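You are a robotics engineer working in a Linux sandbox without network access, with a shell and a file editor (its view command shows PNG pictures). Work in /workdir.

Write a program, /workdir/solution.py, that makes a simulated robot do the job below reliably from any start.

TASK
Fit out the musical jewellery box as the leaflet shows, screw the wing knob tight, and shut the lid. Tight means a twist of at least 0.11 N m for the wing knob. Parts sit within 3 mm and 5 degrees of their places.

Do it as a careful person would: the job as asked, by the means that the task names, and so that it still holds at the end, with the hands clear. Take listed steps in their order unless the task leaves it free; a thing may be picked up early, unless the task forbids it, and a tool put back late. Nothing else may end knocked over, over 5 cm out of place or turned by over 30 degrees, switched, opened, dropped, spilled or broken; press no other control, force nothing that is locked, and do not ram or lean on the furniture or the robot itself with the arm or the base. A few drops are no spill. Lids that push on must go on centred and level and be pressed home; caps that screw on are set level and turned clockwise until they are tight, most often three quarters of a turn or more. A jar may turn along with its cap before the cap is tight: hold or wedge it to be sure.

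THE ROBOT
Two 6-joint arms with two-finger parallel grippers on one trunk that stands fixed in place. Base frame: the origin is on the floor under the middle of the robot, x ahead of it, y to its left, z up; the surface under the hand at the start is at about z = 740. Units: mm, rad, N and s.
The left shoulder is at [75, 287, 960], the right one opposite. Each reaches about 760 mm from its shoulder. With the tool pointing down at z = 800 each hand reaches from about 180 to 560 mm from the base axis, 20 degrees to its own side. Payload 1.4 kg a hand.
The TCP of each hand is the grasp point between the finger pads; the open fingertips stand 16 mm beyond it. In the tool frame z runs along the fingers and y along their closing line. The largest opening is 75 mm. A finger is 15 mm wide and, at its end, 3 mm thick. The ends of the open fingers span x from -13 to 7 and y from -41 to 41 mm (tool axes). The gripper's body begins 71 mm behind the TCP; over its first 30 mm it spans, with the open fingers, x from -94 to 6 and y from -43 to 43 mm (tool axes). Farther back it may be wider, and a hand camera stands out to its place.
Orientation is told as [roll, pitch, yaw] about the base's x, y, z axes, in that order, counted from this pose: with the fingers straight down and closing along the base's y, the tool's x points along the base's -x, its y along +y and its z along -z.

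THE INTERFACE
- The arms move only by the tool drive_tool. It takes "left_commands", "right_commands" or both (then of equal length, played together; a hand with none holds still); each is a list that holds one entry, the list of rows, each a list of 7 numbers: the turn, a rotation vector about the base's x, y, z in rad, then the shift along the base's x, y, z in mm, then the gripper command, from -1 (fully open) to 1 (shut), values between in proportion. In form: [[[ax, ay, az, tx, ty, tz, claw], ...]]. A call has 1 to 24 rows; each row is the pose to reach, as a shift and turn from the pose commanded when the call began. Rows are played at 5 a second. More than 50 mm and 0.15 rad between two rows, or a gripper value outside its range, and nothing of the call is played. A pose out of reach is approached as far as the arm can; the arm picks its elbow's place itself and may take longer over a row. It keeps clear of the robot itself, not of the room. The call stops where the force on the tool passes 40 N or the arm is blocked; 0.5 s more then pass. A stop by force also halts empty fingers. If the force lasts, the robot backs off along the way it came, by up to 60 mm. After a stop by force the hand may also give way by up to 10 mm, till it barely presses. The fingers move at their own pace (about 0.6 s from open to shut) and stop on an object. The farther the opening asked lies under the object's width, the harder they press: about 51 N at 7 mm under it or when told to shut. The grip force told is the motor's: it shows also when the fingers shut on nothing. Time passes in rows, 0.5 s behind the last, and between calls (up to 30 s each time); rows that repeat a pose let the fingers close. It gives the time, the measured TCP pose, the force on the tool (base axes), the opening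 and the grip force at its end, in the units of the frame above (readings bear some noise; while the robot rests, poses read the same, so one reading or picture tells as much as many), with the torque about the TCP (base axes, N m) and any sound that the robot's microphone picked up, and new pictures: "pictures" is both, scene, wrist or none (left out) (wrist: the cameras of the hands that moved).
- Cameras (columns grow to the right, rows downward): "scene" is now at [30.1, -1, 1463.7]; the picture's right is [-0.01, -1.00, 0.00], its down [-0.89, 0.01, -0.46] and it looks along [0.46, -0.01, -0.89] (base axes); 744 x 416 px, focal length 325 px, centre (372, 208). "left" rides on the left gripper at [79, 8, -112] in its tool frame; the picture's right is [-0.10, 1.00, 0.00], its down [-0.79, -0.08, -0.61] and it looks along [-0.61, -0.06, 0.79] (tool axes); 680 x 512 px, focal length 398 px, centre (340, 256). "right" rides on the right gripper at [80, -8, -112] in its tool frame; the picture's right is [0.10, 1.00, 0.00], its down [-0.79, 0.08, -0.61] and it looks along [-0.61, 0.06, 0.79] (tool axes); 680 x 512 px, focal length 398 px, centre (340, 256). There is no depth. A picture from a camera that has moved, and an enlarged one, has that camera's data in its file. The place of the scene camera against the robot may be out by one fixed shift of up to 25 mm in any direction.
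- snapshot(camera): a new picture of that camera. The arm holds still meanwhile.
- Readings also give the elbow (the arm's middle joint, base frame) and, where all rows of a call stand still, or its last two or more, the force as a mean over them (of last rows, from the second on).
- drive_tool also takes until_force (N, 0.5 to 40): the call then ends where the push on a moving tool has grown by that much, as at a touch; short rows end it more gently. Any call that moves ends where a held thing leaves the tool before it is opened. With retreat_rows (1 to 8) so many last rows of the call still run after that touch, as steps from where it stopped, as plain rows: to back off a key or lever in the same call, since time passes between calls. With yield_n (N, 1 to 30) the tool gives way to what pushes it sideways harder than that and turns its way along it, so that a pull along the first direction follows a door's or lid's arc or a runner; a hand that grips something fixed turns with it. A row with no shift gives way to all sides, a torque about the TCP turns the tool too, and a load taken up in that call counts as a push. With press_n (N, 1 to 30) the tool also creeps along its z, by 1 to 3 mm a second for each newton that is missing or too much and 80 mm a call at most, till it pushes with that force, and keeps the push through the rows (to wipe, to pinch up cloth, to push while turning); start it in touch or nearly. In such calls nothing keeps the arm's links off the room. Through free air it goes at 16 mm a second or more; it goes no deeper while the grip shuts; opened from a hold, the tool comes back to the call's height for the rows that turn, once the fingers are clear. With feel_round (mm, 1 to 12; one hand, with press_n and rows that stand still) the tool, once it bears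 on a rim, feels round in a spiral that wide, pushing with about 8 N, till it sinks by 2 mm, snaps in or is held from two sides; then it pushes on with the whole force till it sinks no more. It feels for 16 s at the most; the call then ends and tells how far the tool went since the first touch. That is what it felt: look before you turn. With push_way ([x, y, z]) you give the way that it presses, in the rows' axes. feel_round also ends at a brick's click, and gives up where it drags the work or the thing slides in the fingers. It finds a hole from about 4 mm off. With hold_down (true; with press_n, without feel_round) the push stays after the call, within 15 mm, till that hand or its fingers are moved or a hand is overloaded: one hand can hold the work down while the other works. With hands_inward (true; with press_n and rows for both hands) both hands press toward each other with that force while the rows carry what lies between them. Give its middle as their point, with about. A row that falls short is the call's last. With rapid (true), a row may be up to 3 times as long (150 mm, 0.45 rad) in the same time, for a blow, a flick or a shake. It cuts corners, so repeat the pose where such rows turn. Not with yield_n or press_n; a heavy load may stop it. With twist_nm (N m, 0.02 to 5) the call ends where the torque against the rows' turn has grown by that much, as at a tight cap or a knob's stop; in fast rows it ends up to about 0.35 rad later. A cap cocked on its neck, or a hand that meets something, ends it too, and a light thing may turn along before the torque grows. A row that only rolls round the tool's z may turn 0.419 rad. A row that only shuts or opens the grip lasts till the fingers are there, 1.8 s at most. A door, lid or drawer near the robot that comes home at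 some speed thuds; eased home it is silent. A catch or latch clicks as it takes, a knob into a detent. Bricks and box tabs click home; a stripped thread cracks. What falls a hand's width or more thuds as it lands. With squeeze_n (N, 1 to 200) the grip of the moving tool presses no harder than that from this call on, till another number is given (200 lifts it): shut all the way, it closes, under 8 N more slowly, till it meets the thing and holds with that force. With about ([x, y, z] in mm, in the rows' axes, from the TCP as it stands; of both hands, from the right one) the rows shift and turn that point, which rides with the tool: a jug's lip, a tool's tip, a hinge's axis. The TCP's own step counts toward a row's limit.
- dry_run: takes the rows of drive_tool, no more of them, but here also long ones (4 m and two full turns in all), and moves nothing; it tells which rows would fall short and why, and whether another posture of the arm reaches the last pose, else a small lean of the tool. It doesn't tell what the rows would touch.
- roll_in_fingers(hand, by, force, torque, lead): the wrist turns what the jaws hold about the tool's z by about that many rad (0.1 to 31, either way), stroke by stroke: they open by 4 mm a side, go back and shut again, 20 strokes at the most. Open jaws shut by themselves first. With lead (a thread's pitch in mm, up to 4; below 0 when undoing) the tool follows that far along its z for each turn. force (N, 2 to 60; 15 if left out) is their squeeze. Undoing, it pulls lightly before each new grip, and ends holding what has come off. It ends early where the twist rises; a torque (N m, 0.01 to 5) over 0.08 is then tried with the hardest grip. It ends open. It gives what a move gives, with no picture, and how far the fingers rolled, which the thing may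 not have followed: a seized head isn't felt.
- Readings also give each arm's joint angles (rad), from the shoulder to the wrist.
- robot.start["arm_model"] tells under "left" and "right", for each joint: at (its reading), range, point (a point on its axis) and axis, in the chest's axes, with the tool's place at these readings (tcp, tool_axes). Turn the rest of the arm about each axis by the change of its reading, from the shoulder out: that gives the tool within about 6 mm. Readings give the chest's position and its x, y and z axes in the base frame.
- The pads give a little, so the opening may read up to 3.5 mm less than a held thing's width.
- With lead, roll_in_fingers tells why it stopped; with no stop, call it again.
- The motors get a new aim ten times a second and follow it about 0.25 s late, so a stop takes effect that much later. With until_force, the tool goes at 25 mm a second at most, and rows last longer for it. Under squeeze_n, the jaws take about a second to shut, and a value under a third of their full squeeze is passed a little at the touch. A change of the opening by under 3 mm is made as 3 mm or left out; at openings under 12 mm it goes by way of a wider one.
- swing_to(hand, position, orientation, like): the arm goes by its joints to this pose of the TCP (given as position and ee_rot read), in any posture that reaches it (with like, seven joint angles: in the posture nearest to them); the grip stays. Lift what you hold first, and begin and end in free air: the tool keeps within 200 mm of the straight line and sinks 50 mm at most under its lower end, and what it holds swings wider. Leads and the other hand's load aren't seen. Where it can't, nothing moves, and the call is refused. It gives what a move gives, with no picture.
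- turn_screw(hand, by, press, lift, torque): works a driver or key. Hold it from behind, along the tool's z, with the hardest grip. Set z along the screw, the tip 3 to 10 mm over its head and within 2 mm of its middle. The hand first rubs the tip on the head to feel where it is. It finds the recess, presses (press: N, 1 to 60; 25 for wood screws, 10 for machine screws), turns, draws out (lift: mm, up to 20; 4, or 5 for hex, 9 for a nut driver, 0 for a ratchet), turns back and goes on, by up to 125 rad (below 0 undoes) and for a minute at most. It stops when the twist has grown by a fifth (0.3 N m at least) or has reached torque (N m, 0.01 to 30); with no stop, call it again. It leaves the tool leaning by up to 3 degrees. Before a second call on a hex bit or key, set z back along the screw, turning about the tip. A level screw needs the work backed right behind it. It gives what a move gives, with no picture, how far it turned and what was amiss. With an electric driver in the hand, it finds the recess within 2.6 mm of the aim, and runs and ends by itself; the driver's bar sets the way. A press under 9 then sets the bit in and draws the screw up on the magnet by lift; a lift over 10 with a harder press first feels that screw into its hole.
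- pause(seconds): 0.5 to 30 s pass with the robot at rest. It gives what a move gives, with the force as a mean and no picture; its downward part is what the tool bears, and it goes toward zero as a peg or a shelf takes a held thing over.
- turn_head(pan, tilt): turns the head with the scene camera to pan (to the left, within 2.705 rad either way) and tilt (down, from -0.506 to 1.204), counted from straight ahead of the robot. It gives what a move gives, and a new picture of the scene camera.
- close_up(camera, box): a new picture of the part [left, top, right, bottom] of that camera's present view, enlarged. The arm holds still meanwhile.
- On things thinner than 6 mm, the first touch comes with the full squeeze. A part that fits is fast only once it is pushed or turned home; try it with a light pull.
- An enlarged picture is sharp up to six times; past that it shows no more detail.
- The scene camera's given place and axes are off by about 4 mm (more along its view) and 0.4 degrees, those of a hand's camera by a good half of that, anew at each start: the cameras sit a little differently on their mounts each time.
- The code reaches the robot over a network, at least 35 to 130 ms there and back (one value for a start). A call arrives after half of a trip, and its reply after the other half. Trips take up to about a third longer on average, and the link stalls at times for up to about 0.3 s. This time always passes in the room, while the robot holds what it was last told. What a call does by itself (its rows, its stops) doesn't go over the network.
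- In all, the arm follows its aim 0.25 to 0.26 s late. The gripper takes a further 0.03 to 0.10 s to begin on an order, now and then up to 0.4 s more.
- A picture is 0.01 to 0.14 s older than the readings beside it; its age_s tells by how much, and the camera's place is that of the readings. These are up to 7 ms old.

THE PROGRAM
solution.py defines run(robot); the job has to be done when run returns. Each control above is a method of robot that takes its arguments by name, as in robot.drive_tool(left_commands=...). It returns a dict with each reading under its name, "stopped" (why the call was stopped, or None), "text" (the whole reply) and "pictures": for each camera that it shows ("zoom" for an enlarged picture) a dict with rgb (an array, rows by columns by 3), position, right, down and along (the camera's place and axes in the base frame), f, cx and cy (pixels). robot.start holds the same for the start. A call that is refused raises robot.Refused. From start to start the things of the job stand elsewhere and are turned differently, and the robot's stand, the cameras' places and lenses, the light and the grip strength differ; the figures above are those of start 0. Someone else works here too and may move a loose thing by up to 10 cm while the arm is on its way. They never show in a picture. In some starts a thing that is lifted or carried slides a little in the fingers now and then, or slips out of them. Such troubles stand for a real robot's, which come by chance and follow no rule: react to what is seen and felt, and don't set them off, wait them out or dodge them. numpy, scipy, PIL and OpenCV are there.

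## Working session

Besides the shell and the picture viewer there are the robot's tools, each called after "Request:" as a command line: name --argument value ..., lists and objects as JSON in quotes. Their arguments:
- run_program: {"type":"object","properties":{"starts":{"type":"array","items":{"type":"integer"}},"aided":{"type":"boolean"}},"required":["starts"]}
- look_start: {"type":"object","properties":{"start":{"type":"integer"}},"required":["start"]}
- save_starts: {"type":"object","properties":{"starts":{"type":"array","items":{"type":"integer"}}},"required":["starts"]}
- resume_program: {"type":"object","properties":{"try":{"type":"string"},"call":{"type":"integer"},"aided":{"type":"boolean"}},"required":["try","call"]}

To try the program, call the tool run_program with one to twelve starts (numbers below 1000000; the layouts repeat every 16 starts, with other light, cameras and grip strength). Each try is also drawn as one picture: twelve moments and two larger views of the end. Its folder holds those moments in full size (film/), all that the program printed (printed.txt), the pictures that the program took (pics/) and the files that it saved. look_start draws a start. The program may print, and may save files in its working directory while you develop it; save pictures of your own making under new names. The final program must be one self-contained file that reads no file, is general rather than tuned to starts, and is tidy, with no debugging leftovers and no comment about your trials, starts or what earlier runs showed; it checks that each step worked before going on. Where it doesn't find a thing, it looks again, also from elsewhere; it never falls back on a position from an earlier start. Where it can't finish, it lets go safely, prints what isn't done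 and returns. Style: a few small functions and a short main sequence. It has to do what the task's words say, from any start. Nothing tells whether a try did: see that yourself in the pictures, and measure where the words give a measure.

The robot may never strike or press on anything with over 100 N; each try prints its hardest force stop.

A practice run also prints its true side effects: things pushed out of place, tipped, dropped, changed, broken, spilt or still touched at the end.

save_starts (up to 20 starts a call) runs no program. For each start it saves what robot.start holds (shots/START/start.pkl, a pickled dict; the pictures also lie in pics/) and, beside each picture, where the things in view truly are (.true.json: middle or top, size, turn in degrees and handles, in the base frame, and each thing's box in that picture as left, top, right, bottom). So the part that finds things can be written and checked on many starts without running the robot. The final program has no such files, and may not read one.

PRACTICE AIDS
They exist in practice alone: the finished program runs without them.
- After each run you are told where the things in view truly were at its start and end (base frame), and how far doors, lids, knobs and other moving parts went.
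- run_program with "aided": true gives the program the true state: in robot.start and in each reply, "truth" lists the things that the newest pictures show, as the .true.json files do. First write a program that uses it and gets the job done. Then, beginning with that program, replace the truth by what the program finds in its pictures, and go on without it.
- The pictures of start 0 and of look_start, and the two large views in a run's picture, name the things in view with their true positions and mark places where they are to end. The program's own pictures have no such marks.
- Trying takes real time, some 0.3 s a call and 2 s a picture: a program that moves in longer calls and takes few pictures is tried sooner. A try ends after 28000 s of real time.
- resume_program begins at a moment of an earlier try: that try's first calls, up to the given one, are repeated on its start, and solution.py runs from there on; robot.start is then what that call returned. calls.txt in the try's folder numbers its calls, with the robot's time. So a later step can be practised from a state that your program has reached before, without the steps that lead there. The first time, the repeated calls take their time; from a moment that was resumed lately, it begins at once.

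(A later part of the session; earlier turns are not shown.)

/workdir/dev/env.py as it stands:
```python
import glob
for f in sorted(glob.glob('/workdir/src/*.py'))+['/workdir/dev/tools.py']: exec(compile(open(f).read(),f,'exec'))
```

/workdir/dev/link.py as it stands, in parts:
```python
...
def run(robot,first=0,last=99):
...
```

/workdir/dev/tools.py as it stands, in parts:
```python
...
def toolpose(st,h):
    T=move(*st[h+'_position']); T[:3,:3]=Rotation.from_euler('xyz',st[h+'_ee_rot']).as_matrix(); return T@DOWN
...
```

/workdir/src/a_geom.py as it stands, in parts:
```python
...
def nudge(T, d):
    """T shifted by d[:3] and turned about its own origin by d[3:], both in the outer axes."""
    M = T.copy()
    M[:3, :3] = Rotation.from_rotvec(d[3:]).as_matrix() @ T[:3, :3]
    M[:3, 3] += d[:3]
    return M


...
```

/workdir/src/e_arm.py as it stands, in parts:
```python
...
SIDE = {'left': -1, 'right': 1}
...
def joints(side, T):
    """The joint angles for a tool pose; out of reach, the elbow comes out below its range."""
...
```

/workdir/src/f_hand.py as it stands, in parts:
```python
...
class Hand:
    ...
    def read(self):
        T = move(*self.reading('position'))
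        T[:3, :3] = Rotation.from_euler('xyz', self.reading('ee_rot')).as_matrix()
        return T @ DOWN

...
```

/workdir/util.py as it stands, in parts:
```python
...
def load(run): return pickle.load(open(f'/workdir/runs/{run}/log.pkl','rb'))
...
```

View /tmp/a.png

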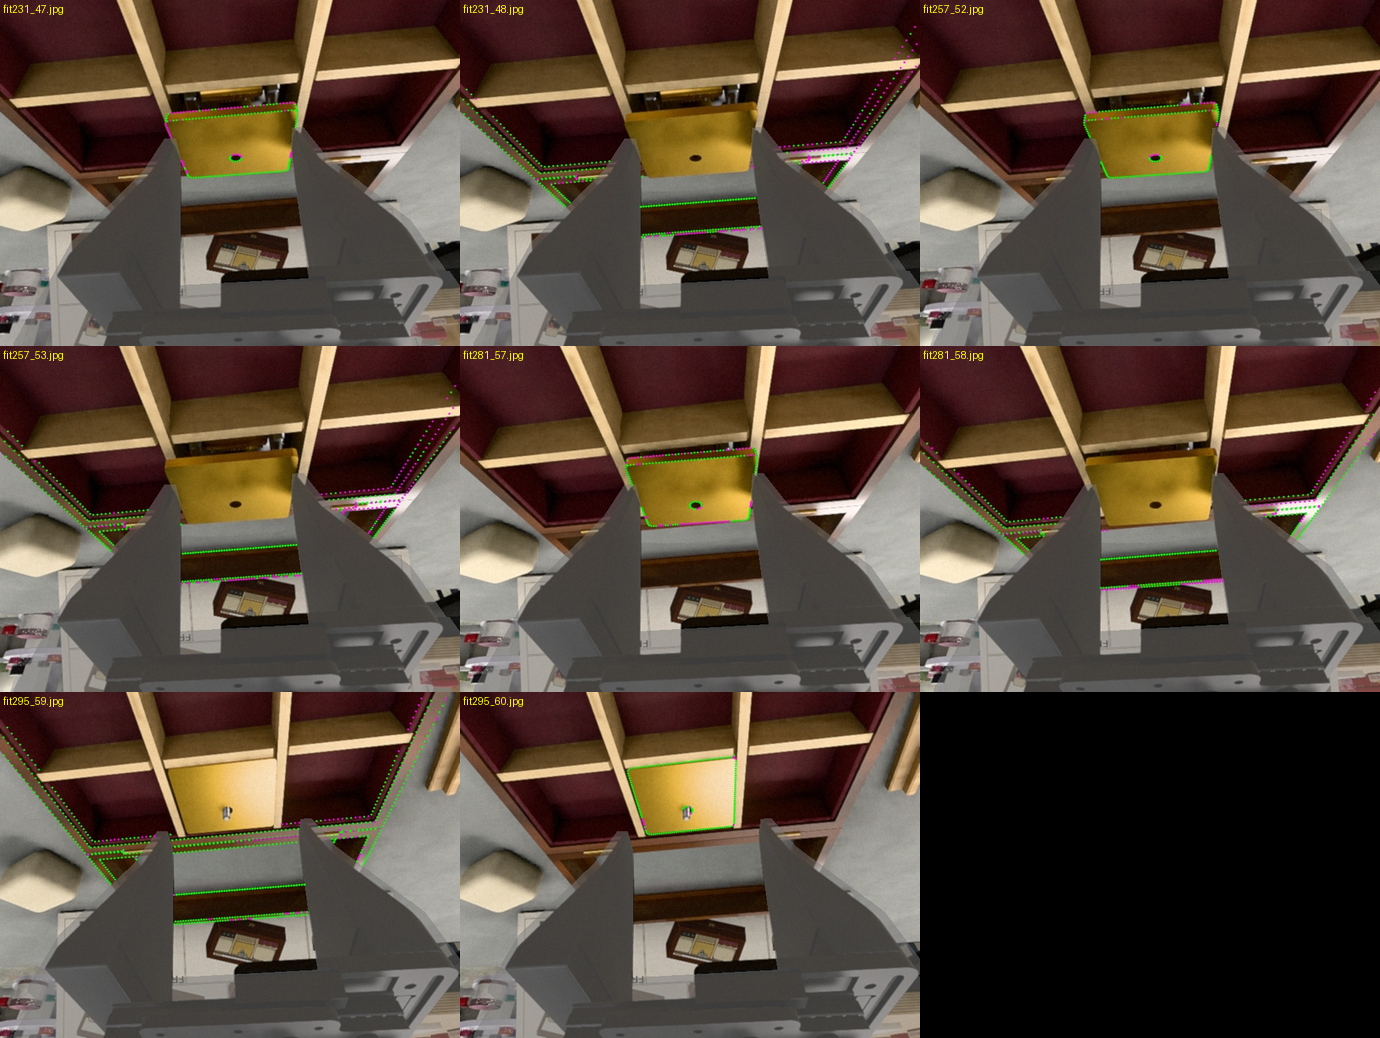

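```bash
cd /workdir && cat runs/030_start2/notes.txt | cut -c1-130 | grep -v ' sight \|CHECKP\| held \| lower\| ring [0-9]' | sed -n '/screw the wing/,$p'
```

```text
380 652s STEP screw the wing knob tight
380 652s strokes right 5.00 -70.00
386 661s inspect wing knob 0.54 [-0.6 1.1 -0.0 -0.5 -0.5 0.5]
389 668s stroke [0.01]
403 689s stroke [0.07, 0.04, 0.05, 0.05, 0.08, 0.08, 0.04, 0.02]
417 710s stroke [0.07, 0.05, 0.01, 0.05, 0.04, 0.07, 0.04, 0.03]
431 732s stroke [0.04, 0.06, 0.04, 0.06, 0.06, 0.05, 0.07, 0.01]
445 753s stroke [0.02, 0.02, 0.05, 0.04, 0.07, 0.05, 0.04, 0.06]
459 774s stroke [0.04, 0.03, 0.05, 0.03, 0.07, 0.03, 0.06, 0.04]
473 795s stroke [0.02, 0.04, 0.07, 0.05, 0.02, 0.06, 0.1, 0.02]
487 816s stroke [0.01, 0.03, 0.03, 0.07, 0.09, 0.03, 0.04, 0.04]
501 838s stroke [0.07, 0.06, 0.07, 0.04, 0.05, 0.03, 0.04, 0.05]
515 859s stroke [0.07, 0.03, 0.04, 0.02, 0.07, 0.06, 0.08, 0.04]
529 880s stroke [0.05, 0.06, 0.03, 0.05, 0.05, 0.02, 0.06, 0.05]
543 901s stroke [0.08, 0.06, 0.05, 0.06, 0.05, 0.08, 0.04, 0.07]
551 914s tight 2 0.32 []
555 918s inspect wing knob 0.26 [-4.3 -1.3 -4.1 -0.1 -0.2 0.8]
556 918s TRUTH wing knob [ 1. 29. 57.] -11 {'tilt': 12, 'foot_top_z': [783.0, 811.0]}
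556 918s STEP fit the ring roll
556 918s way ring roll 5.50 [('left', 10, 53, 73, 0), ('left', 10, 53, 60, 10)]
563 939s TROUBLE the ring roll is not where it was
564 939s TRUTH lid [180.0] [([425.0, -40.0, 757.0], -88.0)]
565 942s way ring roll 5.79 [('right', 10, 53, 73, 0), ('right', 10, 53, 60, 10)]
581 968s seize 43.40 53
584 972s way ring roll 6.14 [('right', False, 53, 0, 0), ('right', 10, 53, 60, 11)]
596 993s over 0 [0.0 -0.6 0.4 -0.0 -0.0 0.0]
606 1008s inspect ring roll 0.65 [-0.0 0.4 -0.3 -0.7 -0.1 -0.3]
607 1008s TRUTH ring roll [-91.1 -29.8  23. ] -1 {'tilt': 0, 'foot_top_z': [746.0, 779.0]}
607 1008s STEP fit the ring roll
607 1008s way ring roll 5.97 [('right', 0, 53, 73, 0), ('right', 0, 53, 60, 10)]
621 1033s seize 44.20 53
624 1037s way ring roll 6.04 [('right', False, 53, 0, 0), ('right', 1, 53, 60, 11)]
636 1060s over 0 [0.7 0.1 1.3 0.1 -0.1 0.0]
646 1075s inspect ring roll 0.78 [-0.2 -0.3 1.0 0.1 -0.2 0.1]
647 1075s TRUTH ring roll [-47.1 -29.4  23. ] 0 {'tilt': 0, 'foot_top_z': [746.0, 779.0]}
647 1075s STEP fit the ring roll
659 1085s survey []
669 1102s learn left 0.58 [-9.8 -3.8 2.7 -0.1 0.3 -0.4]
675 1121s learn right 0.59 [-14.2 -0.5 -3.3 -0.1 0.4 0.0]
675 1121s way ring roll 5.95 [('right', 0, 53, 73, 0), ('right', 0, 53, 60, 10)]
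694 1149s seize 43.10 53
697 1152s way ring roll 6.15 [('right', False, 53, 0, 0), ('right', 1, 53, 60, 10)]
709 1173s over 0 [0.7 1.7 1.3 0.3 -0.3 -0.1]
720 1192s inspect ring roll 0.70 [-0.4 -0.6 0.5 0.2 -0.1 -0.1]
721 1192s TRUTH ring roll [-69.1 -30.6  23. ] 0 {'tilt': 0, 'foot_top_z': [746.0, 779.0]}
721 1192s STEP fit the earring pad
721 1192s way earring pad 5.05 [('right', 0, 51.8, 71.8, 0), ('right', 0, 51.8, 58.8, 10)]
733 1213s seize 38.10 51.80
736 1216s way earring pad 4.26 [('right', False, 51.8, 0, 0), ('right', 0, 51.8, 58.8, 9)]
744 1232s over 0 [-0.2 0.0 -0.1 -0.1 -0.1 -0.0]
754 1245s inspect earring pad 0.77 [1.5 -0.5 -1.4 -1.2 -0.1 0.1]
755 1245s TRUTH earring pad [ 70.  -28.5  21. ] 0 {'tilt': 0, 'foot_top_z': [746.0, 776.0]}
755 1245s STEP fit the pillow
755 1245s way pillow 6.32 [('right', 20, 49, 69, 0), ('right', 20, 49, 56, 9)]
771 1270s seize 36.40 49
774 1274s way pillow 6.80 [('right', False, 49, 0, 0), ('right', 20, 49, 56, 11)]
786 1295s over 0 [0.5 0.1 2.7 0.1 -0.2 -0.1]
803 1324s inspect pillow 0.90 [0.1 -2.9 1.9 -0.1 -0.3 -0.9]
804 1324s TRUTH watch pillow [-68.1  29.8  23. ] -1 {'tilt': 0, 'foot_top_z': [746.0, 781.0]}
804 1324s STEP fit the pillow
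804 1324s way pillow 5.04 [('right', 10, 49, 69, 0), ('right', 10, 49, 56, 9)]
818 1346s seize 36.40 49
821 1350s way pillow 4.81 [('right', False, 49, 0, 0), ('right', 11, 49, 56, 9)]
832 1370s over 0 [-1.1 -3.0 1.4 -0.7 0.2 -0.2]
847 1411s TROUBLE the pillow does not go in
848 1411s TRUTH lid [180.0] [([418.0, -42.0, 757.0], -86.0)]
868 1436s survey []
878 1454s learn left 0.57 [-0.1 -0.1 0.6 -0.1 0.1 -0.0]
884 1476s learn right 0.58 [-1.6 3.8 -0.1 0.3 -0.1 0.0]
884 1476s way pillow 5.04 [('right', 10, 49, 69, 0), ('right', 10, 49, 56, 9)]
896 1501s seize 35.80 49
899 1504s way pillow 4.85 [('right', False, 49, 0, 0), ('right', 10, 49, 56, 9)]
911 1527s over 0 [-2.2 -2.6 -2.1 -0.5 0.4 -0.1]
934 1576s inspect pillow 0.45 [-0.0 3.5 -2.9 -0.9 0.2 -0.3]
935 1576s TRUTH watch pillow [69.3 30.2 39. ] 0 {'tilt': 54, 'foot_top_z': [744.0, 814.0]}
935 1576s STEP shut the lid
935 1576s lid plan 130.00 right
950 1601s lid grip 7.00 17.10
962 1619s lid 0.82 136.00 [2.2 -15.9 0.8 0.6 -0.3 -1.0]
965 1631s TRUTH lid [135.3] [([408.0, -49.0, 757.0], -88.0)]
973 1645s lid 0.47 109.00 [-0.7 2.9 -1.2 -0.2 0.6 -0.0]
974 1645s TRUTH lid [110.6] [([407.0, -49.0, 757.0], -88.0)]
977 1655s TRUTH lid [92.8] [([407.0, -49.0, 757.0], -88.0)]
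980 1659s TRUTH lid [65.8] [([407.0, -49.0, 757.0], -88.0)]
983 1662s lid 0.40 44.00 [6.0 7.5 3.3 -1.8 -1.1 1.7]
984 1662s TRUTH lid [44.8] [([407.0, -49.0, 757.0], -88.0)]
987 1681s lid 0.37 22.00 [3.6 4.6 5.8 -3.4 -1.1 2.4]
988 1681s TRUTH lid [20.7] [([407.0, -49.0, 757.0], -88.0)]
996 1706s TRUTH lid [14.1] [([407.0, -49.0, 757.0], -88.0)]
998 1710s lid plan 130.00 right
1004 1726s TROUBLE the box is not where it was
1005 1726s TRUTH lid [14.1] [([407.0, -49.0, 757.0], -88.0)]
1018 1738s survey ['box', 'long divider', 'short divider', 'short divider', 'cover', 'movement', 'pillow', 'pillow', 'earring pad'
1018 1738s TROUBLE the box is not to be seen
1019 1738s TRUTH lid [] [([407.0, -49.0, 757.0], -88.0)]
1029 1745s survey ['box', 'long divider', 'short divider', 'short divider', 'cover', 'movement', 'pillow', 'pillow', 'earring pad'
1029 1745s TROUBLE the box is not to be seen
1030 1745s TRUTH lid [] [([407.0, -49.0, 757.0], -88.0)]
1040 1752s survey ['box', 'long divider', 'short divider', 'short divider', 'cover', 'movement', 'pillow', 'pillow', 'earring pad'
1040 1752s TROUBLE the box is not to be seen
1041 1752s TRUTH lid [] [([407.0, -49.0, 757.0], -88.0)]
1051 1759s survey ['box', 'long divider', 'short divider', 'short divider', 'cover', 'movement', 'pillow', 'pillow', 'earring pad'
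1051 1759s TROUBLE the box is not to be seen
1052 1759s TRUTH lid [] [([407.0, -49.0, 757.0], -88.0)]
```

```bash
cd /workdir && cat runs/030_start7/notes.txt | cut -c1-130 | grep -v ' sight \|CHECKP\| held \| lower\| ring [0-9]\|stroke \|seize' | sed -n '/fit the cover/,$p'
```

```text
189 290s STEP fit the cover
189 290s way cover 4.13 [('left', 20, 62, 75, 0), ('left', 20, 62, 69, 3)]
205 317s way cover 3.59 [('left', False, 62, 0, 0), ('left', 19, 62, 69, 3)]
216 333s over 0 [-0.4 1.0 1.1 0.2 0.2 0.1]
229 371s TROUBLE the cover does not go in
230 371s TRUTH lid [180.0] [([430.0, -10.0, 757.0], -86.0)]
232 374s way cover 3.56 [('left', False, 62, 0, 0), ('left', 19, 62, 69, 3)]
243 388s over 0 [1.2 -1.7 1.1 -0.4 -0.3 -0.0]
256 426s TROUBLE the cover does not go in
257 426s TRUTH lid [180.0] [([430.0, -10.0, 757.0], -86.0)]
259 429s way cover 3.61 [('left', False, 62, 0, 0), ('left', 19, 62, 69, 3)]
270 443s over 0 [-2.2 1.1 -2.7 0.3 0.5 -0.1]
277 451s inspect cover 0.88 [0.4 0.1 0.4 -0.4 -1.2 -0.1]
278 451s TRUTH movement cover [ 0.1 30.1 31. ] 0 {'tilt': 0, 'foot_top_z': [769.0, 774.0]}
278 451s STEP fit the wing knob
278 451s way wing knob 12.26 [('left', 20, 12, 32, 0), ('right', 20, 4, 11, 0)]
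282 467s TROUBLE the wing knob is not where it was
283 467s TRUTH lid [180.0] [([430.0, -10.0, 757.0], -86.0)]
296 476s survey []
300 492s learn left 0.72 [-9.7 -0.4 -2.5 0.2 0.0 -0.1]
306 511s learn right 0.72 [-1.5 -1.2 -2.1 -0.3 0.3 -0.2]
306 511s way wing knob 12.50 [('left', 30, 12, 32, 0), ('right', 20, 4, 11, 0)]
322 547s way wing knob 11.46 [('left', False, 12, 0, 0), ('right', 20, 4, 11, 0)]
329 568s pass 0.36 [1.1 -1.4 -3.1 1.0 -0.3 1.1]
331 570s pass 0.33 [-0.2 0.5 -0.3 0.1 0.1 -0.2]
344 589s way wing knob 3.05 [('right', False, 4, 0, 0), ('right', 19, 4, 11, 0)]
355 607s over 0 [0.5 0.8 1.1 0.0 0.0 -0.2]
358 617s thread [-0.9, -0.6, 2.0] [-0.9 1.0 -0.2 0.2 0.0 0.1]
359 622s thread [-4.9, -4.6, 2.4] [-0.3 0.2 -0.4 -0.0 0.5 -95.5]
364 627s inspect wing knob 0.58 [-0.4 1.4 0.4 0.0 -0.3 -0.8]
365 627s TRUTH wing knob [ 0.7 38.  51. ] 24 {'tilt': 0, 'foot_top_z': [779.0, 804.0]}
365 627s STEP screw the wing knob tight
365 627s strokes right 15.00 -110.00
372 643s inspect wing knob 0.65 [0.4 -0.5 -1.5 0.3 -0.4 -1.1]
423 725s TRUTH lid [180.0] [([431.0, -9.0, 757.0], -86.0)]
426 730s strokes right 15.00 -110.00
433 742s inspect wing knob 0.32 [-0.1 -1.2 -1.1 -0.1 0.4 0.2]
449 769s TRUTH lid [180.0] [([431.0, -9.0, 757.0], -86.0)]
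452 774s strokes right 15.00 -110.00
458 782s inspect wing knob 0.35 [0.3 -1.1 -1.5 0.1 -0.1 -0.8]
475 810s TRUTH lid [180.0] [([431.0, -9.0, 757.0], -86.0)]
478 815s strokes right 15.00 -110.00
484 822s inspect wing knob 0.62 [-0.1 -0.4 -1.9 -0.1 -0.9 -0.4]
542 917s TRUTH lid [180.0] [([431.0, -9.0, 757.0], -86.0)]
545 922s strokes right 15.00 -110.00
551 930s inspect wing knob 0.28 [0.4 -0.7 -1.3 -0.6 0.1 -0.6]
573 966s tight 7 0.29 []
577 970s inspect wing knob 0.26 [-0.8 0.7 -0.2 -0.6 0.1 -0.5]
578 970s TRUTH wing knob [-0.4 37.1 47. ] 13 {'tilt': 0, 'foot_top_z': [774.0, 799.0]}
578 970s STEP fit the ring roll
578 970s way ring roll 6.92 [('right', 20, 53, 73, 0), ('right', 20, 53, 60, 10)]
595 996s way ring roll 7.62 [('right', False, 53, 0, 0), ('right', 19, 53, 60, 12)]
606 1015s over 0 [-0.8 -0.4 -0.4 -0.2 0.3 -0.0]
614 1028s inspect ring roll 0.72 [0.3 -2.3 -4.0 0.5 0.5 -0.1]
615 1028s TRUTH ring roll [-84.2 -28.2  22. ] -1 {'tilt': 0, 'foot_top_z': [746.0, 779.0]}
615 1028s STEP fit the ring roll
615 1028s way ring roll 5.89 [('right', 10, 53, 73, 0), ('right', 10, 53, 60, 10)]
632 1054s way ring roll 5.54 [('right', False, 53, 0, 0), ('right', 10, 53, 60, 10)]
641 1071s over 0 [-0.2 -0.5 -0.1 -0.1 0.0 0.0]
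660 1107s inspect ring roll 0.81 [1.0 -0.4 0.5 0.0 0.3 0.3]
661 1107s TRUTH ring roll [-48.1 -27.7  23. ] 0 {'tilt': 0, 'foot_top_z': [746.0, 779.0]}
661 1107s STEP fit the ring roll
661 1107s way ring roll 6.62 [('right', 20, 53, 73, 0), ('right', 20, 53, 60, 10)]
677 1135s way ring roll 6.02 [('right', False, 53, 0, 0), ('right', 19, 53, 60, 10)]
689 1158s over 0 [-0.7 -0.4 -0.6 -0.1 0.1 -0.0]
706 1199s inspect ring roll 0.81 [-0.4 -0.3 0.4 0.1 0.2 -1.2]
707 1199s TRUTH ring roll [-69.3 -30.2  23. ] -2 {'tilt': 0, 'foot_top_z': [746.0, 779.0]}
707 1199s STEP fit the earring pad
707 1199s way earring pad 5.41 [('right', 0, 62, 75, 0), ('right', 0, 62, 69, 10)]
724 1225s way earring pad 4.39 [('right', False, 62, 0, 0), ('right', 0, 62, 69, 9)]
733 1244s over 0 [0.4 0.4 -0.1 0.1 -0.1 0.0]
745 1266s inspect earring pad 0.80 [-0.0 -0.5 -0.8 -0.1 -0.1 -0.3]
746 1266s TRUTH earring pad [ 70. -31.  21.] -1 {'tilt': 0, 'foot_top_z': [746.0, 776.0]}
746 1266s STEP fit the pillow
746 1266s way pillow 8.14 [('right', 30, 49, 69, 0), ('right', 30, 49, 56, 9)]
761 1290s way pillow 7.20 [('right', False, 49, 0, 0), ('right', 30, 49, 56, 9)]
772 1308s over 0 [-2.4 -2.1 -4.5 -0.5 0.7 -0.1]
781 1319s inspect pillow 0.82 [-1.0 -1.1 1.6 -0.8 -0.2 0.0]
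782 1319s TRUTH watch pillow [-70.2  29.   23. ] 0 {'tilt': 0, 'foot_top_z': [746.0, 781.0]}
782 1319s STEP fit the pillow
782 1319s way pillow 6.38 [('right', 10, 49, 69, 0), ('right', 10, 49, 56, 10)]
798 1344s way pillow 5.76 [('right', False, 49, 0, 0), ('right', 10, 49, 56, 10)]
810 1367s over 0 [-0.8 -0.3 -1.6 0.0 0.3 0.1]
820 1383s inspect pillow 0.92 [-1.2 -0.4 0.9 -0.2 0.3 -0.6]
821 1383s TRUTH watch pillow [70.1 28.2 23. ] -1 {'tilt': 0, 'foot_top_z': [746.0, 781.0]}
821 1383s STEP shut the lid
821 1383s lid plan 130.00 left
838 1414s lid grip 6.70 43.20
843 1426s lid 0.71 136.00 [-13.9 16.1 2.4 -0.8 2.7 2.5]
846 1440s TRUTH lid [138.8] [([423.0, -10.0, 757.0], -84.0)]
854 1454s lid 0.82 109.00 [-8.1 -1.6 7.1 -0.2 3.4 -0.3]
855 1454s TRUTH lid [115.0] [([422.0, -10.0, 757.0], -84.0)]
858 1466s TRUTH lid [96.1] [([422.0, -10.0, 757.0], -84.0)]
867 1475s TRUTH lid [67.7] [([422.0, -10.0, 757.0], -84.0)]
870 1478s lid 0.37 40.00 [19.5 -14.0 5.6 -1.2 -1.7 1.3]
871 1478s TRUTH lid [40.2] [([422.0, -10.0, 757.0], -84.0)]
874 1497s lid 0.24 16.00 [-6.3 -3.9 -4.9 -0.1 0.5 -0.4]
875 1497s TRUTH lid [8.0] [([422.0, -10.0, 757.0], -84.0)]
884 1523s lid 0.21 1.50 [11.5 5.1 6.2 0.2 0.0 -0.7]
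885 1523s TRUTH lid [-0.0] [([427.0, -11.0, 757.0], -82.0)]
886 1538s TROUBLE the lid is not shut
887 1538s TRUTH lid [-0.0] [([427.0, -11.0, 757.0], -82.0)]
888 1541s lid plan 142.00 left
900 1563s TROUBLE the box is not where it was
901 1563s TRUTH lid [-0.0] [([427.0, -11.0, 757.0], -82.0)]
914 1574s survey ['box', 'long divider', 'short divider', 'short divider', 'cover', 'movement', 'pillow', 'pillow', 'earring pad',
914 1574s TROUBLE the box is not to be seen
915 1574s TRUTH lid [] [([427.0, -11.0, 757.0], -82.0)]
925 1582s survey ['box', 'long divider', 'short divider', 'short divider', 'cover', 'movement', 'pillow', 'pillow', 'earring pad',
925 1582s TROUBLE the box is not to be seen
926 1582s TRUTH lid [] [([427.0, -11.0, 757.0], -82.0)]
936 1590s survey ['box', 'long divider', 'short divider', 'short divider', 'cover', 'movement', 'pillow', 'pillow', 'earring pad',
936 1590s TROUBLE the box is not to be seen
937 1590s TRUTH lid [] [([427.0, -11.0, 757.0], -82.0)]
947 1598s survey ['box', 'long divider', 'short divider', 'short divider', 'cover', 'movement', 'pillow', 'pillow', 'earring pad',
947 1598s TROUBLE the box is not to be seen
948 1598s TRUTH lid [] [([427.0, -11.0, 757.0], -82.0)]
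```

```bash
cd /workdir && cat runs/030_start9/notes.txt | cut -c1-130 | grep -v 'CHECKP\| ring [0-9]\|stroke ' | sed -n '/fit the short/,/fit the movement/p' | awk '!/ lower /||c++<14' | head -70; cat runs/030_start9/notes.txt | cut -c1-130 | grep -v 'CHECKP\| ring [0-9]\|stroke ' | sed -n '/fit the wing/,$p' | head -75
```

```text
67 122s STEP fit the short divider
67 122s way short divider 2.46 [('right', 10, 5.1, 25.1, 0), ('right', 10, 5.1, 12.1, 0)]
74 141s sight rack 0.59 [-1.2 0.8 -0.1 0.4 0.3 -0.2]
76 144s sight short divider 0.70 [-1.8 1.4 1.0 0.0 -0.4 -0.1]
83 151s seize 4.10 5.10
86 155s held 0.61 [1.2 0.2 0.1 -0.0 -0.2 0.0]
86 155s way short divider 2.02 [('right', False, 5.1, 0, 0), ('right', 10, 5.1, 12.1, 0)]
89 160s held 0.72 [0.5 -0.2 -0.4 0.5 0.2 0.0]
89 160s sight box 0.73 [1.0 1.5 -1.9 -0.2 0.2 -0.5]
91 163s held 0.78 [0.1 -0.1 -0.4 0.2 -0.1 -0.0]
91 163s sight box 0.71 [0.2 -0.2 -0.1 -0.0 -0.1 -0.2]
97 170s over 0 [0.4 0.4 0.1 -0.0 -0.0 0.0]
98 172s lower [0.6, 0.9, 6.9] [-2.3 -0.3 27.5 -0.1 0.4 0.0]
99 173s lower [-0.4, 0.3, 7.6] [-2.1 -0.7 27.4 -0.2 0.2 -0.1]
101 179s lower [-0.6, 0.0, 7.3] [-2.2 -0.2 27.6 -0.1 0.2 0.0]
103 185s lower [-1.6, -1.9, 7.6] [-2.0 -0.7 27.4 -0.1 0.4 0.2]
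105 191s lower [0.4, -0.2, 6.8] [-2.1 -0.3 27.5 -0.1 0.2 0.0]
107 197s lower [0.7, 1.0, 8.6] [-2.1 -1.1 27.3 -0.2 0.4 0.1]
109 203s lower [-1.0, -1.2, 6.0] [-2.3 -1.4 27.3 -0.1 0.5 0.4]
111 210s lower [-0.1, -0.8, 7.7] [-2.9 -1.6 27.4 -0.4 0.5 0.1]
111 210s TROUBLE the short divider does not go in
112 210s TRUTH lid [180.0] [([402.0, -138.0, 757.0], -87.0)]
114 213s held 0.72 [0.2 0.0 -0.2 0.1 0.2 -0.1]
114 213s way short divider 2.04 [('right', False, 5.1, 0, 0), ('right', 10, 5.1, 12.1, 0)]
117 216s held 0.73 [-0.0 -0.1 -0.2 -0.0 -0.1 0.2]
117 216s sight box 0.72 [-0.7 1.2 -0.1 -0.1 0.0 0.3]
119 219s held 0.78 [0.0 -0.0 -0.3 0.0 -0.1 0.0]
119 219s sight box 0.71 [-0.4 0.8 -0.1 0.0 -0.0 0.1]
124 225s over 0 [0.2 -0.4 -0.6 -0.1 0.1 -0.1]
125 227s lower [-0.4, 0.4, 1.6] [-0.2 -0.4 23.4 -0.1 0.1 -0.1]
126 228s lower [-0.5, -0.4, 1.5] [-1.0 -0.8 17.5 0.0 0.1 -0.1]
127 230s lower [-0.3, -0.3, 1.2] [-0.1 -0.1 12.5 0.0 0.1 -0.1]
128 232s lower [0.3, -0.6, 2.5] [-0.0 -0.0 7.1 0.0 -0.0 -0.1]
129 233s lower [-0.3, -0.3, 0.8] [0.1 -0.5 2.2 0.0 -0.2 -0.1]
130 234s lower [-3.0, -2.0, 3.5] [0.4 -0.0 0.6 0.2 -0.0 -0.1]
135 240s sight box 0.71 [1.4 -1.2 1.1 0.0 -0.2 -0.3]
135 240s inspect short divider 0.68 [0.1 0.3 1.8 -0.5 -0.8 0.1]
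136 240s TRUTH short divider [35.1  1.2 19. ] 1 {'tilt': 0, 'foot_top_z': [746.0, 772.0]}
136 240s STEP fit the short divider
136 240s way short divider 3.55 [('right', 20, 5.1, 25.1, 0), ('right', 20, 5.1, 12.1, 0)]
140 248s sight rack 0.62 [-2.1 0.9 1.5 0.2 0.7 -0.4]
142 251s sight short divider 0.59 [-2.4 1.0 1.1 0.0 -0.2 -0.0]
151 260s seize 4.10 5.10
154 264s held 0.57 [-0.3 0.2 -0.1 0.3 -0.5 -0.2]
154 264s way short divider 2.74 [('right', False, 5.1, 0, 0), ('right', 19, 5.1, 12.1, 0)]
157 270s held 0.72 [1.2 0.0 -0.3 0.3 0.8 -0.2]
157 270s sight box 0.73 [-1.1 -0.5 -2.0 -0.3 -0.4 -0.4]
159 272s held 0.75 [-0.2 -0.1 -0.2 0.1 -0.3 0.1]
159 272s sight box 0.69 [-0.8 1.6 -0.4 -0.1 0.0 0.2]
165 280s over 0 [0.2 0.2 -0.6 0.0 0.0 0.1]
178 317s TROUBLE the short divider does not go in
179 317s TRUTH lid [180.0] [([402.0, -138.0, 757.0], -87.0)]
181 321s held 0.69 [-0.3 -0.1 -0.2 0.3 -0.2 -0.0]
181 321s way short divider 2.77 [('right', False, 5.1, 0, 0), ('right', 20, 5.1, 12.1, 0)]
184 324s held 0.71 [0.5 0.1 -0.1 -0.2 0.4 -0.1]
184 324s sight box 0.72 [-0.1 0.2 -0.0 0.0 0.1 0.0]
186 327s held 0.77 [-0.2 -0.1 -0.2 -0.0 -0.2 0.1]
186 327s sight box 0.69 [-0.3 0.1 0.2 -0.0 -0.0 -0.0]
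189 331s over 0 [-0.2 -0.4 -0.6 -0.0 -0.0 0.0]
200 346s sight box 0.71 [1.0 0.1 0.9 0.0 -0.1 0.1]
200 346s inspect short divider 0.72 [-0.1 -0.6 1.6 -0.7 -0.6 -0.0]
201 346s TRUTH short divider [-34.1  -0.2  19. ] 0 {'tilt': 0, 'foot_top_z': [746.0, 772.0]}
201 346s STEP fit the movement
345 588s STEP fit the wing knob
345 588s way wing knob 10.84 [('left', 10, 12, 32, 0), ('right', 0, 4, 11, 0)]
351 613s sight wing knob 0.62 [-2.8 1.8 2.7 0.0 -0.1 0.3]
353 615s sight wing knob 0.53 [-0.2 -0.5 0.2 -0.0 0.0 -0.3]
360 622s seize 29.90 12
360 622s TROUBLE the fingers missed the wing knob
361 622s TRUTH lid [] [([402.0, -138.0, 757.0], -87.0)]
363 626s way wing knob 10.83 [('left', 10, 12, 32, 0), ('right', 0, 4, 11, 0)]
367 638s sight wing knob 0.61 [0.5 1.1 -0.2 0.0 -0.1 0.2]
369 641s sight wing knob 0.55 [-0.3 -0.6 -0.0 0.0 0.0 -0.0]
378 649s seize 29.90 12
378 649s TROUBLE the fingers missed the wing knob
379 649s TRUTH lid [] [([402.0, -138.0, 757.0], -87.0)]
381 654s way wing knob 10.83 [('left', 10, 12, 32, 0), ('right', 0, 4, 11, 0)]
385 666s sight wing knob 0.61 [-0.8 1.2 -0.1 0.1 -0.2 -1.0]
387 668s sight wing knob 0.55 [-0.1 -1.1 0.1 0.0 0.0 -0.2]
396 677s seize 11.20 12
399 681s held 0.59 [1.2 -0.2 -1.6 0.1 1.6 -0.6]
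399 681s way wing knob 10.40 [('left', False, 12, 0, 0), ('right', 0, 4, 11, 0)]
401 692s held 0.65 [0.4 -0.0 -0.5 0.1 0.9 0.2]
406 701s pass 0.40 [-3.2 0.9 0.4 1.4 1.0 0.0]
408 703s pass 0.37 [-0.1 0.5 -0.2 0.0 -0.0 -0.1]
416 713s seize 3.10 4
420 722s held 0.59 [-0.6 -0.1 0.1 0.0 0.0 0.0]
420 722s way wing knob 1.90 [('right', False, 4, 0, 0), ('right', 0, 4, 11, 0)]
423 730s held 0.60 [-0.1 0.0 0.0 -0.1 1.5 -0.1]
423 730s sight box 0.83 [0.2 0.5 -1.4 0.0 -0.1 0.1]
425 733s held 0.48 [0.2 -0.0 0.2 -0.0 -0.8 -0.1]
425 733s sight box 0.81 [0.8 -0.9 -0.3 0.2 -0.1 -0.3]
427 738s over 0 [0.1 -0.1 0.5 0.2 0.0 0.0]
430 748s thread [2.2, 1.7, 5.3] [0.7 1.6 3.2 0.2 -0.1 0.0]
432 755s thread [1.8, 0.8, 6.8] [-3.0 1.8 2.5 -0.5 0.4 -179.0]
437 760s sight box 0.83 [-0.1 -0.1 1.2 0.0 0.4 0.1]
437 760s inspect wing knob 0.17 [2.4 0.5 -0.0 -0.2 0.1 -0.6]
438 760s STEP screw the wing knob tight
438 760s strokes right 0.00 -90.00
443 773s sight box 0.78 [-0.4 1.0 -1.2 0.0 -0.3 -0.0]
445 776s sight box 0.79 [-0.2 1.3 0.1 -0.1 -0.2 0.1]
445 776s inspect wing knob 0.15 [1.2 1.8 -1.0 -0.7 0.4 -0.6]
732 1252s TROUBLE the wing knob does not get tight
733 1252s TRUTH lid [180.0] [([402.0, -138.0, 757.0], -87.0)]
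735 1256s strokes right 0.00 -90.00
739 1261s sight box 0.82 [0.3 -0.6 -0.1 0.1 -0.0 0.1]
741 1264s sight box 0.82 [0.5 -1.4 0.2 0.0 0.0 -0.3]
741 1264s inspect wing knob 0.14 [-1.5 -3.9 -3.2 0.5 0.2 0.3]
1028 1740s TROUBLE the wing knob does not get tight
1029 1740s TRUTH lid [180.0] [([402.0, -138.0, 757.0], -87.0)]
1031 1744s strokes right 0.00 -90.00
1035 1749s sight box 0.83 [-0.8 1.7 0.1 0.0 0.1 0.4]
1037 1752s sight box 0.83 [-0.1 0.2 -0.0 -0.1 -0.0 -0.1]
1037 1752s inspect wing knob 0.13 [-1.3 -3.9 -3.0 0.7 -0.1 -0.3]
1324 2231s TROUBLE the wing knob does not get tight
1325 2231s TRUTH lid [180.0] [([402.0, -138.0, 757.0], -87.0)]
1327 2235s strokes right 0.00 -90.00
1331 2240s sight box 0.81 [0.5 -2.9 -0.1 0.0 -0.0 -0.3]
1333 2242s sight box 0.83 [-0.1 0.1 -0.0 -0.0 0.1 0.1]
1333 2242s inspect wing knob 0.15 [-2.5 -4.0 -3.0 0.4 -0.1 -0.3]
1620 2727s TROUBLE the wing knob does not get tight
1621 2727s TRUTH lid [180.0] [([398.0, -140.0, 757.0], -86.0)]
1623 2731s strokes right 0.00 -90.00
1627 2736s sight box 0.83 [-3.6 -2.0 -0.0 0.1 -0.1 -0.1]
1629 2738s sight box 0.82 [-0.2 0.3 -0.2 -0.0 0.0 0.1]
1629 2738s inspect wing knob 0.14 [-2.4 -4.1 -2.8 0.6 -0.1 -0.0]
1919 3224s TROUBLE the wing knob does not get tight
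1920 3224s TRUTH lid [180.0] [([395.0, -130.0, 757.0], -86.0)]
1922 3228s strokes right 0.00 -90.00
1926 3233s sight box 0.81 [-2.6 12.0 0.3 0.0 -0.0 0.3]
1928 3237s sight box 0.85 [-0.9 1.1 0.2 0.0 0.1 0.1]
1928 3237s inspect wing knob 0.12 [-1.3 -2.9 -2.1 0.5 -0.1 -0.1]
2233 3733s TROUBLE the wing knob does not get tight
2234 3733s TRUTH lid [180.0] [([399.0, -122.0, 757.0], -86.0)]
```

```bash
cd /workdir && cat > dev/jl.py <<'E'
exec(open('/workdir/dev/env.py').read())
np.set_printoptions(suppress=True,precision=1,linewidth=220)
def jlog(run):
    L=pickle.load(open(f'/workdir/runs/{run}/log.pkl','rb')); s=int(run.split('start')[1])
    import json
    out={h:[] for h in SIDE}
    # the first aim: from the first reply of a still hand or the start file
    st=pickle.load(open(f'/workdir/shots/{s}/start.pkl','rb'))
    aim={h:toolpose(st,h) for h in SIDE}; q0={h:joints(h,aim[h]) for h in SIDE}
    for n,c in enumerate(L):
        r=c['r']
        if 'left_position' not in r: continue
        for h in SIDE:
            rows=c['kw'].get(h+'_commands'); q=joints(h,toolpose(r,h))
            if c['name']=='swing_to' and c['kw']['hand']==h: aim[h]=toolpose(prev,h)
            if rows:
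                A=[nudge(aim[h],np.r_[w[3:6],w[:3]]) for w in rows[0]]; qa=np.array([joints(h,T) for T in A]); before=joints(h,aim[h]); aim[h]=A[-1]
                out[h].append(dict(n=n+1,qa=qa,before=before,q0=q0[h],q=q,F=np.array(r[h+'_contact_force']),gap=r[h+'_finger_gap'],stopped=r['stopped'],t=r['time'],rep=np.array(r[h+'_joint angles'])))
                if r['stopped']: aim[h]=toolpose(r,h)
            q0[h]=q
        prev=r
    return out
if __name__=='__main__' and len(sys.argv)>3:
    J=jlog(sys.argv[1])
    for h in J:
        for e in J[h]:
            if int(sys.argv[2])<=e['n']<=int(sys.argv[3]): print(h[0],e['n'],len(e['qa']),'daim',(e['qa'][-1]-e['before'])*1e3,'dq',(e['q']-e['q0'])*1e3,'tens',(e['qa'][-1]-e['q'])*1e3,e['F'])
E
ls shots | tr '\n' ' '; python3 dev/jl.py 030_start2 189 203; echo; python3 dev/jl.py 030_start9 90 99; echo;  python3 dev/jl.py 030_start7 764 775
```

```text
0 1 10 11 12 13 14 15 2 3 4 5 6 7 8 9 r 189 3 daim [  2.1   6.4  39.3 -60.2 -30.9  17.1] dq [  0.8   9.4  35.3 -57.5 -15.    6.6] tens [  0.2  17.2  14.4 -16.9  -6.5  12.2] [ 0.5 -0.7  0.6]
r 191 4 daim [  1.6 -17.3  26.6 -35.    7.8 -30.3] dq [  2.   -0.2  21.6 -33.5   2.5  -6.4] tens [ -0.2   0.2  19.4 -18.4  -1.2 -11.8] [ 2.1  1.7 -0.2]
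r 192 1 daim [-3.8 -0.1  3.2 -4.7 -6.7  5.9] dq [-2.1  1.3 11.5 -9.2  0.2  0.3] tens [ -1.9  -1.2  11.1 -13.9  -8.1  -6.2] [ 2.6  1.5 -0.6]
r 193 1 daim [  5.9  -8.7 -26.4  23.9  -2.2   3.1] dq [ 2.  -0.9  1.4 -2.9 -2.1 -0.2] tens [  1.9  -9.  -16.7  12.9  -8.2  -2.9] [-0.8 -0.6 -1.6]
r 194 1 daim [-5.9  4.5 -7.7  5.3  4.1  1.5] dq [-2.  -1.1  1.9 -0.3  0.9  0.1] tens [ -2.   -3.5 -26.3  18.6  -5.   -1.5] [-2.8 -3.  -0.5]
r 195 1 daim [ 5.9 12.9 -9.   5.5  2.5  0.8] dq [  3.    1.6 -30.   17.1  -1.2  -0.3] tens [ 1.   7.8 -5.3  7.  -1.3 -0.5] [-3.5 -2.  -0.4]
r 196 1 daim [ -5.6 -17.5  27.7 -21.7   0.6   0.2] dq [-2.4 -1.   5.7 -1.7  3.3  1.8] tens [ -2.3  -8.7  16.7 -13.   -3.9  -2.1] [ 1.6  1.9 -1.5]
r 197 5 daim [  2.9  20.7  17.  -17.1  -3.4  -2. ] dq [  0.9   1.5  25.8 -16.5  -3.7  -1.7] tens [ -0.2  10.5   7.9 -13.6  -3.6  -2.3] [0.6 0.4 0.6]
r 198 5 daim [ -0.6  17.   -1.2 -20.4   5.1   2.6] dq [ -0.5   7.8   8.6 -18.9   1.8   1.1] tens [ -0.3  19.8  -1.9 -15.1  -0.4  -0.8] [-1.1 -2.4  0.5]
r 199 5 daim [  0.4   8.2   6.3 -16.1  -2.5  -1.7] dq [ -0.1   8.3   3.3 -20.8   0.2   0.8] tens [  0.2  19.7   1.1 -10.3  -3.1  -3.3] [ 0.4 -0.5 -0.3]
r 200 5 daim [  0.1   6.8  11.2 -12.7  -0.3  -1.2] dq [ -0.5  10.5   6.2 -12.4  -0.7  -1. ] tens [  0.8  16.    6.1 -10.7  -2.7  -3.5] [ 0.   1.  -0.3]
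r 201 5 daim [  0.4   9.8  10.3 -17.4   0.9   1.5] dq [  1.9   6.5  14.9 -20.8   1.1   0.9] tens [-0.7 19.3  1.5 -7.3 -2.9 -3. ] [-2.2 -0.8  1.1]
r 202 4 daim [ -1.6   9.3 -12.8 -15.6  -2.3  -2.3] dq [-1.5  7.3  0.4 -8.3 -1.2 -1.5] tens [ -0.8  21.4 -11.7 -14.7  -4.   -3.7] [-3.5 -2.3  0.8]
r 203 1 daim [  0.8 -21.4  11.7  14.7   4.    3.7] dq [ 1.5  0.3 -2.9  3.7  2.   1.6] tens [-1.5 -0.3  2.9 -3.7 -2.  -1.6] [-0.1 -0.2  0.6]

r 90 3 daim [  1.4  40.7  20.4 -63.3   0.7  31.3] dq [ -0.3  40.8  23.4 -66.    0.5  15.3] tens [ -9.4  18.3  14.8 -20.2 -10.6   8.2] [0.8 1.1 1.4]
r 92 4 daim [ -2.5  12.3   7.8 -20.7  -7.4 -17.6] dq [ -1.9   9.2  11.  -28.7  -4.4  -3.4] tens [ -9.9  21.3  11.6 -12.2 -13.5  -6. ] [-0.2  0.9  1. ]
r 93 1 daim [ -3.4   5.1 -24.3   6.1  -2.4   3. ] dq [-4.   6.4  0.3 -2.2 -2.3  0.3] tens [ -9.3  20.1 -13.1  -3.9 -13.5  -3.3] [-1.9 -1.   0.2]
r 94 1 daim [  4.6 -10.   -4.4  13.3   6.8   1.6] dq [-1.1  1.8 -1.3  1.5 -0.4  1. ] tens [ -3.5   8.3 -16.1   7.9  -6.4  -2.6] [-3.1 -0.6 -0.9]
r 95 1 daim [  7.3 -18.7  -3.5   1.6   3.2   1.3] dq [ 3.3 -2.2 -3.   3.2  0.4 -0.8] tens [  0.5  -8.3 -16.6   6.3  -3.6  -0.5] [-1.7  0.  -1.2]
r 96 1 daim [ -5.5   4.2  -1.4 -15.2   1.8   0.2] dq [-2.8  1.7 -3.6 -0.9  1.   1. ] tens [ -2.2  -5.8 -14.4  -7.9  -2.8  -1.3] [-2.7 -1.  -1.3]
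r 97 1 daim [ 1.1 -4.3 26.  -1.5  1.4  0.6] dq [ 1.4 -0.4  0.6 -0.3 -0.1 -0.6] tens [-2.5 -9.7 10.9 -9.2 -1.3 -0.1] [ 2.   0.9 -0.1]
r 98 5 daim [  0.6  37.6  15.2 -25.9  -1.3  -1.7] dq [-0.   2.5  8.9 -4.6 -1.9  0.3] tens [ -2.   25.4  17.3 -30.4  -0.7  -2.1] [0.6 0.9 6.9]
r 99 5 daim [ 0.   6.1 -4.7 -9.3  2.6 -0.5] dq [-0.1 -0.7  1.6 -2.2  2.8  1.7] tens [ -1.8  32.2  11.  -37.5  -0.9  -4.3] [-0.4  0.3  7.6]

r 765 3 daim [  3.    3.7  50.3 -66.7 -18.9  16.5] dq [  2.7   0.5  55.  -68.9  -4.3   9.3] tens [  0.4  26.9  -0.5 -11.8 -13.7   8.8] [0.6 1.2 0.4]
r 767 4 daim [  3.8  11.7 -33.1  -0.3   2.8 -17.7] dq [  1.3   9.1  -1.5 -12.9  -0.1  -2. ] tens [  2.8  29.6 -32.2   0.7 -10.9  -6.8] [-4.9 -3.9 -0.3]
r 768 1 daim [  0.9  10.9 -12.2  12.9  -3.3   3.4] dq [ 0.8  3.1 -5.8  1.   1.2  0.5] tens [  2.9  37.3 -38.6  12.7 -15.3  -3.9] [-5.2 -3.7  0.3]
r 769 1 daim [-1.4  8.7 -8.1  6.2 -4.1  1.9] dq [ -0.8  16.5 -18.    2.2  -3.1  -1. ] tens [  2.3  29.6 -28.8  16.7 -16.4  -1. ] [-5.7 -3.7  0. ]
r 770 1 daim [  1.6 -42.3  43.7   4.7  -2.    0.5] dq [ 0.1  1.5 12.9  4.5 -4.7  0.6] tens [  3.7 -14.2   1.9  16.8 -13.6  -1.1] [ 3.5  2.8 -1.3]
r 771 1 daim [  0.9  -5.7 -15.1   1.5  22.1   0.6] dq [ 0.1 -0.  -0.9  3.5  0.7 -0. ] tens [  4.5 -19.9 -12.2  14.8   7.8  -0.5] [ 0.4  0.7 -0.9]
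r 772 1 daim [  0.8  -5.7  -4.  -24.    2.2   0.3] dq [ 0.2 -0.4 -0.8  2.5  1.6 -0.3] tens [  5.1 -25.2 -15.4 -11.7   8.4   0. ] [ 1.5  1.  -2.3]
r 773 5 daim [ -4.3  45.6  45.8 -37.   -7.1  -1.8] dq [  0.4   2.3  19.1 -32.7  -0.7   0.3] tens [  0.4  18.1  11.4 -16.    2.   -2.1] [1.  0.5 0.2]
r 774 5 daim [ -0.3   8.7  -2.9 -14.8   1.   -0.5] dq [ -0.5   2.5   8.  -12.1   1.1   0.2] tens [  0.6  24.3   0.5 -18.7   1.8  -2.7] [-2.1 -1.5  0.8]
r 775 5 daim [ 0.3  4.4 -2.9 -8.8 -1.5 -0.3] dq [-0.5  8.5  0.2 -5.9 -2.   0.2] tens [  1.4  20.1  -2.6 -21.5   2.4  -3.2] [-3.1 -1.9  0.2]
```

```bash
cd /workdir && grep -l feel_round dev/*.py old/* -r 2>/dev/null; grep -l feel_round runs/*/calls.txt | head; grep -l 'press_n' runs/*/calls.txt | head; ls runs | tr '\n' ' '; python3 dev/jl.py 030_start9 98 112; sed -n '95,100p' runs/030_start9/calls.txt | cut -c1-200
```

```text
002_start1 003_start0 004_start0 004_start1 004_start2 004_start3 004_start4 004_start5 004_start6 004_start7 005_start10 005_start11 005_start12 005_start13 005_start14 005_start15 005_start8 005_start9 006_start0 007_start0 008_start0 008_start16 009_start1 010_start1 011_start0 012_start100 012_start101 012_start102 012_start103 012_start104 012_start105 012_start106 012_start107 013_start0 014_start1 014_start13 015_start13 015_start26 016_start1 016_start9 017_start15 017_start7 018_start15 018_start7 019_start1 019_start7 020_start1 020_start7 021_start0 021_start1 022_start1 023_start1 024_start1 025_start6 026_start0 026_start4 026_start6 026_start8 027_start0 027_start4 028_start0 028_start4 029_start0 029_start1 029_start12 029_start13 029_start14 029_start15 029_start2 029_start3 030_start1 030_start2 030_start7 030_start9 r 98 5 daim [  0.6  37.6  15.2 -25.9  -1.3  -1.7] dq [-0.   2.5  8.9 -4.6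 -1.9  0.3] tens [ -2.   25.4  17.3 -30.4  -0.7  -2.1] [0.6 0.9 6.9]
r 99 5 daim [ 0.   6.1 -4.7 -9.3  2.6 -0.5] dq [-0.1 -0.7  1.6 -2.2  2.8  1.7] tens [ -1.8  32.2  11.  -37.5  -0.9  -4.3] [-0.4  0.3  7.6]
r 100 19 daim [  3.1 -34.5   6.9  27.    0.6   6.3] dq [-0.4 -2.4 -0.6  1.5 -1.7 -0.5] tens [  1.7   0.1  18.5 -12.    1.4   2.5] [2.4 1.2 2.9]
r 101 5 daim [ -2.7  32.6 -11.7 -24.2  -2.1  -8.1] dq [ 1.2  1.1  1.7 -2.9 -0.2 -0.8] tens [ -2.1  31.6   5.2 -33.3  -0.5  -4.8] [-0.6  0.   7.3]
r 102 19 daim [  4.1 -33.1  11.4  20.3   2.5  11.2] dq [ 1.4  1.4 -4.8  6.9  1.4  1.6] tens [  0.6  -2.9  21.4 -19.9   0.7   4.8] [2.6 1.1 3.9]
r 103 5 daim [ -5.9  33.5  -4.5 -21.   -4.2 -12.3] dq [-3.2  1.2  1.7 -3.8 -3.3 -7.1] tens [ -2.1  29.4  15.3 -37.1  -0.2  -0.3] [-1.6 -1.9  7.6]
r 104 19 daim [  7.3 -33.1   4.7  20.3   4.7  15.3] dq [ 3.4 -2.7  0.7  0.4  1.9  7.2] tens [  1.8  -1.   19.2 -17.2   2.5   7.8] [2.7 0.9 4.1]
r 105 5 daim [ -7.4  33.1  -9.5 -20.4  -2.8 -15.3] dq [-2.1  1.2  1.2 -2.4 -0.4 -2. ] tens [ -3.5  30.9   8.6 -35.1   0.1  -5.5] [ 0.4 -0.2  6.8]
r 106 19 daim [  7.8 -33.3   9.4  20.7   3.4  16.3] dq [ 2.  -0.1 -2.5  5.6  3.3  5. ] tens [  2.4  -2.3  20.5 -20.    0.2   5.8] [2.4 0.6 3.4]
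r 107 5 daim [ -7.7  33.5  -6.3 -21.   -7.4 -20.8] dq [-3.5  2.2  0.1 -2.  -2.8 -8.3] tens [ -1.8  29.1  14.  -39.   -4.3  -6.6] [0.7 1.  8.6]
r 108 19 daim [  7.7 -33.1   6.6  20.3   7.9  20.8] dq [ 4.7 -2.6  0.5  2.5  5.1 10.5] tens [  1.2  -1.4  20.  -21.1  -1.5   3.6] [3.4 0.4 4.5]
r 109 5 daim [ -8.5  33.1  -7.9 -20.3 -11.2 -23.7] dq [ -5.7   2.2   0.1  -2.3  -7.5 -16.4] tens [ -1.6  29.4  12.  -39.1  -5.2  -3.7] [-1.  -1.2  6. ]
r 110 19 daim [  8.5 -33.1   7.9  20.4  11.7  23.7] dq [ 5.8 -1.3 -1.2  5.8 11.7 21.6] tens [  1.1  -2.4  21.1 -24.6  -5.2  -1.6] [2.5 0.8 4.4]
r 111 5 daim [ -8.6  33.3  -5.4 -20.7 -15.4 -23.7] dq [ -4.2   0.6   1.7  -3.3  -7.  -15.9] tens [ -3.4  30.3  14.  -42.  -13.5  -9.3] [-0.1 -0.8  7.7]
95 168.3 s drive_tool
96 169.1 s drive_tool
97 170.0 s drive_tool
98 171.6 s drive_tool
99 173.2 s drive_tool
100 177.6 s drive_tool
```

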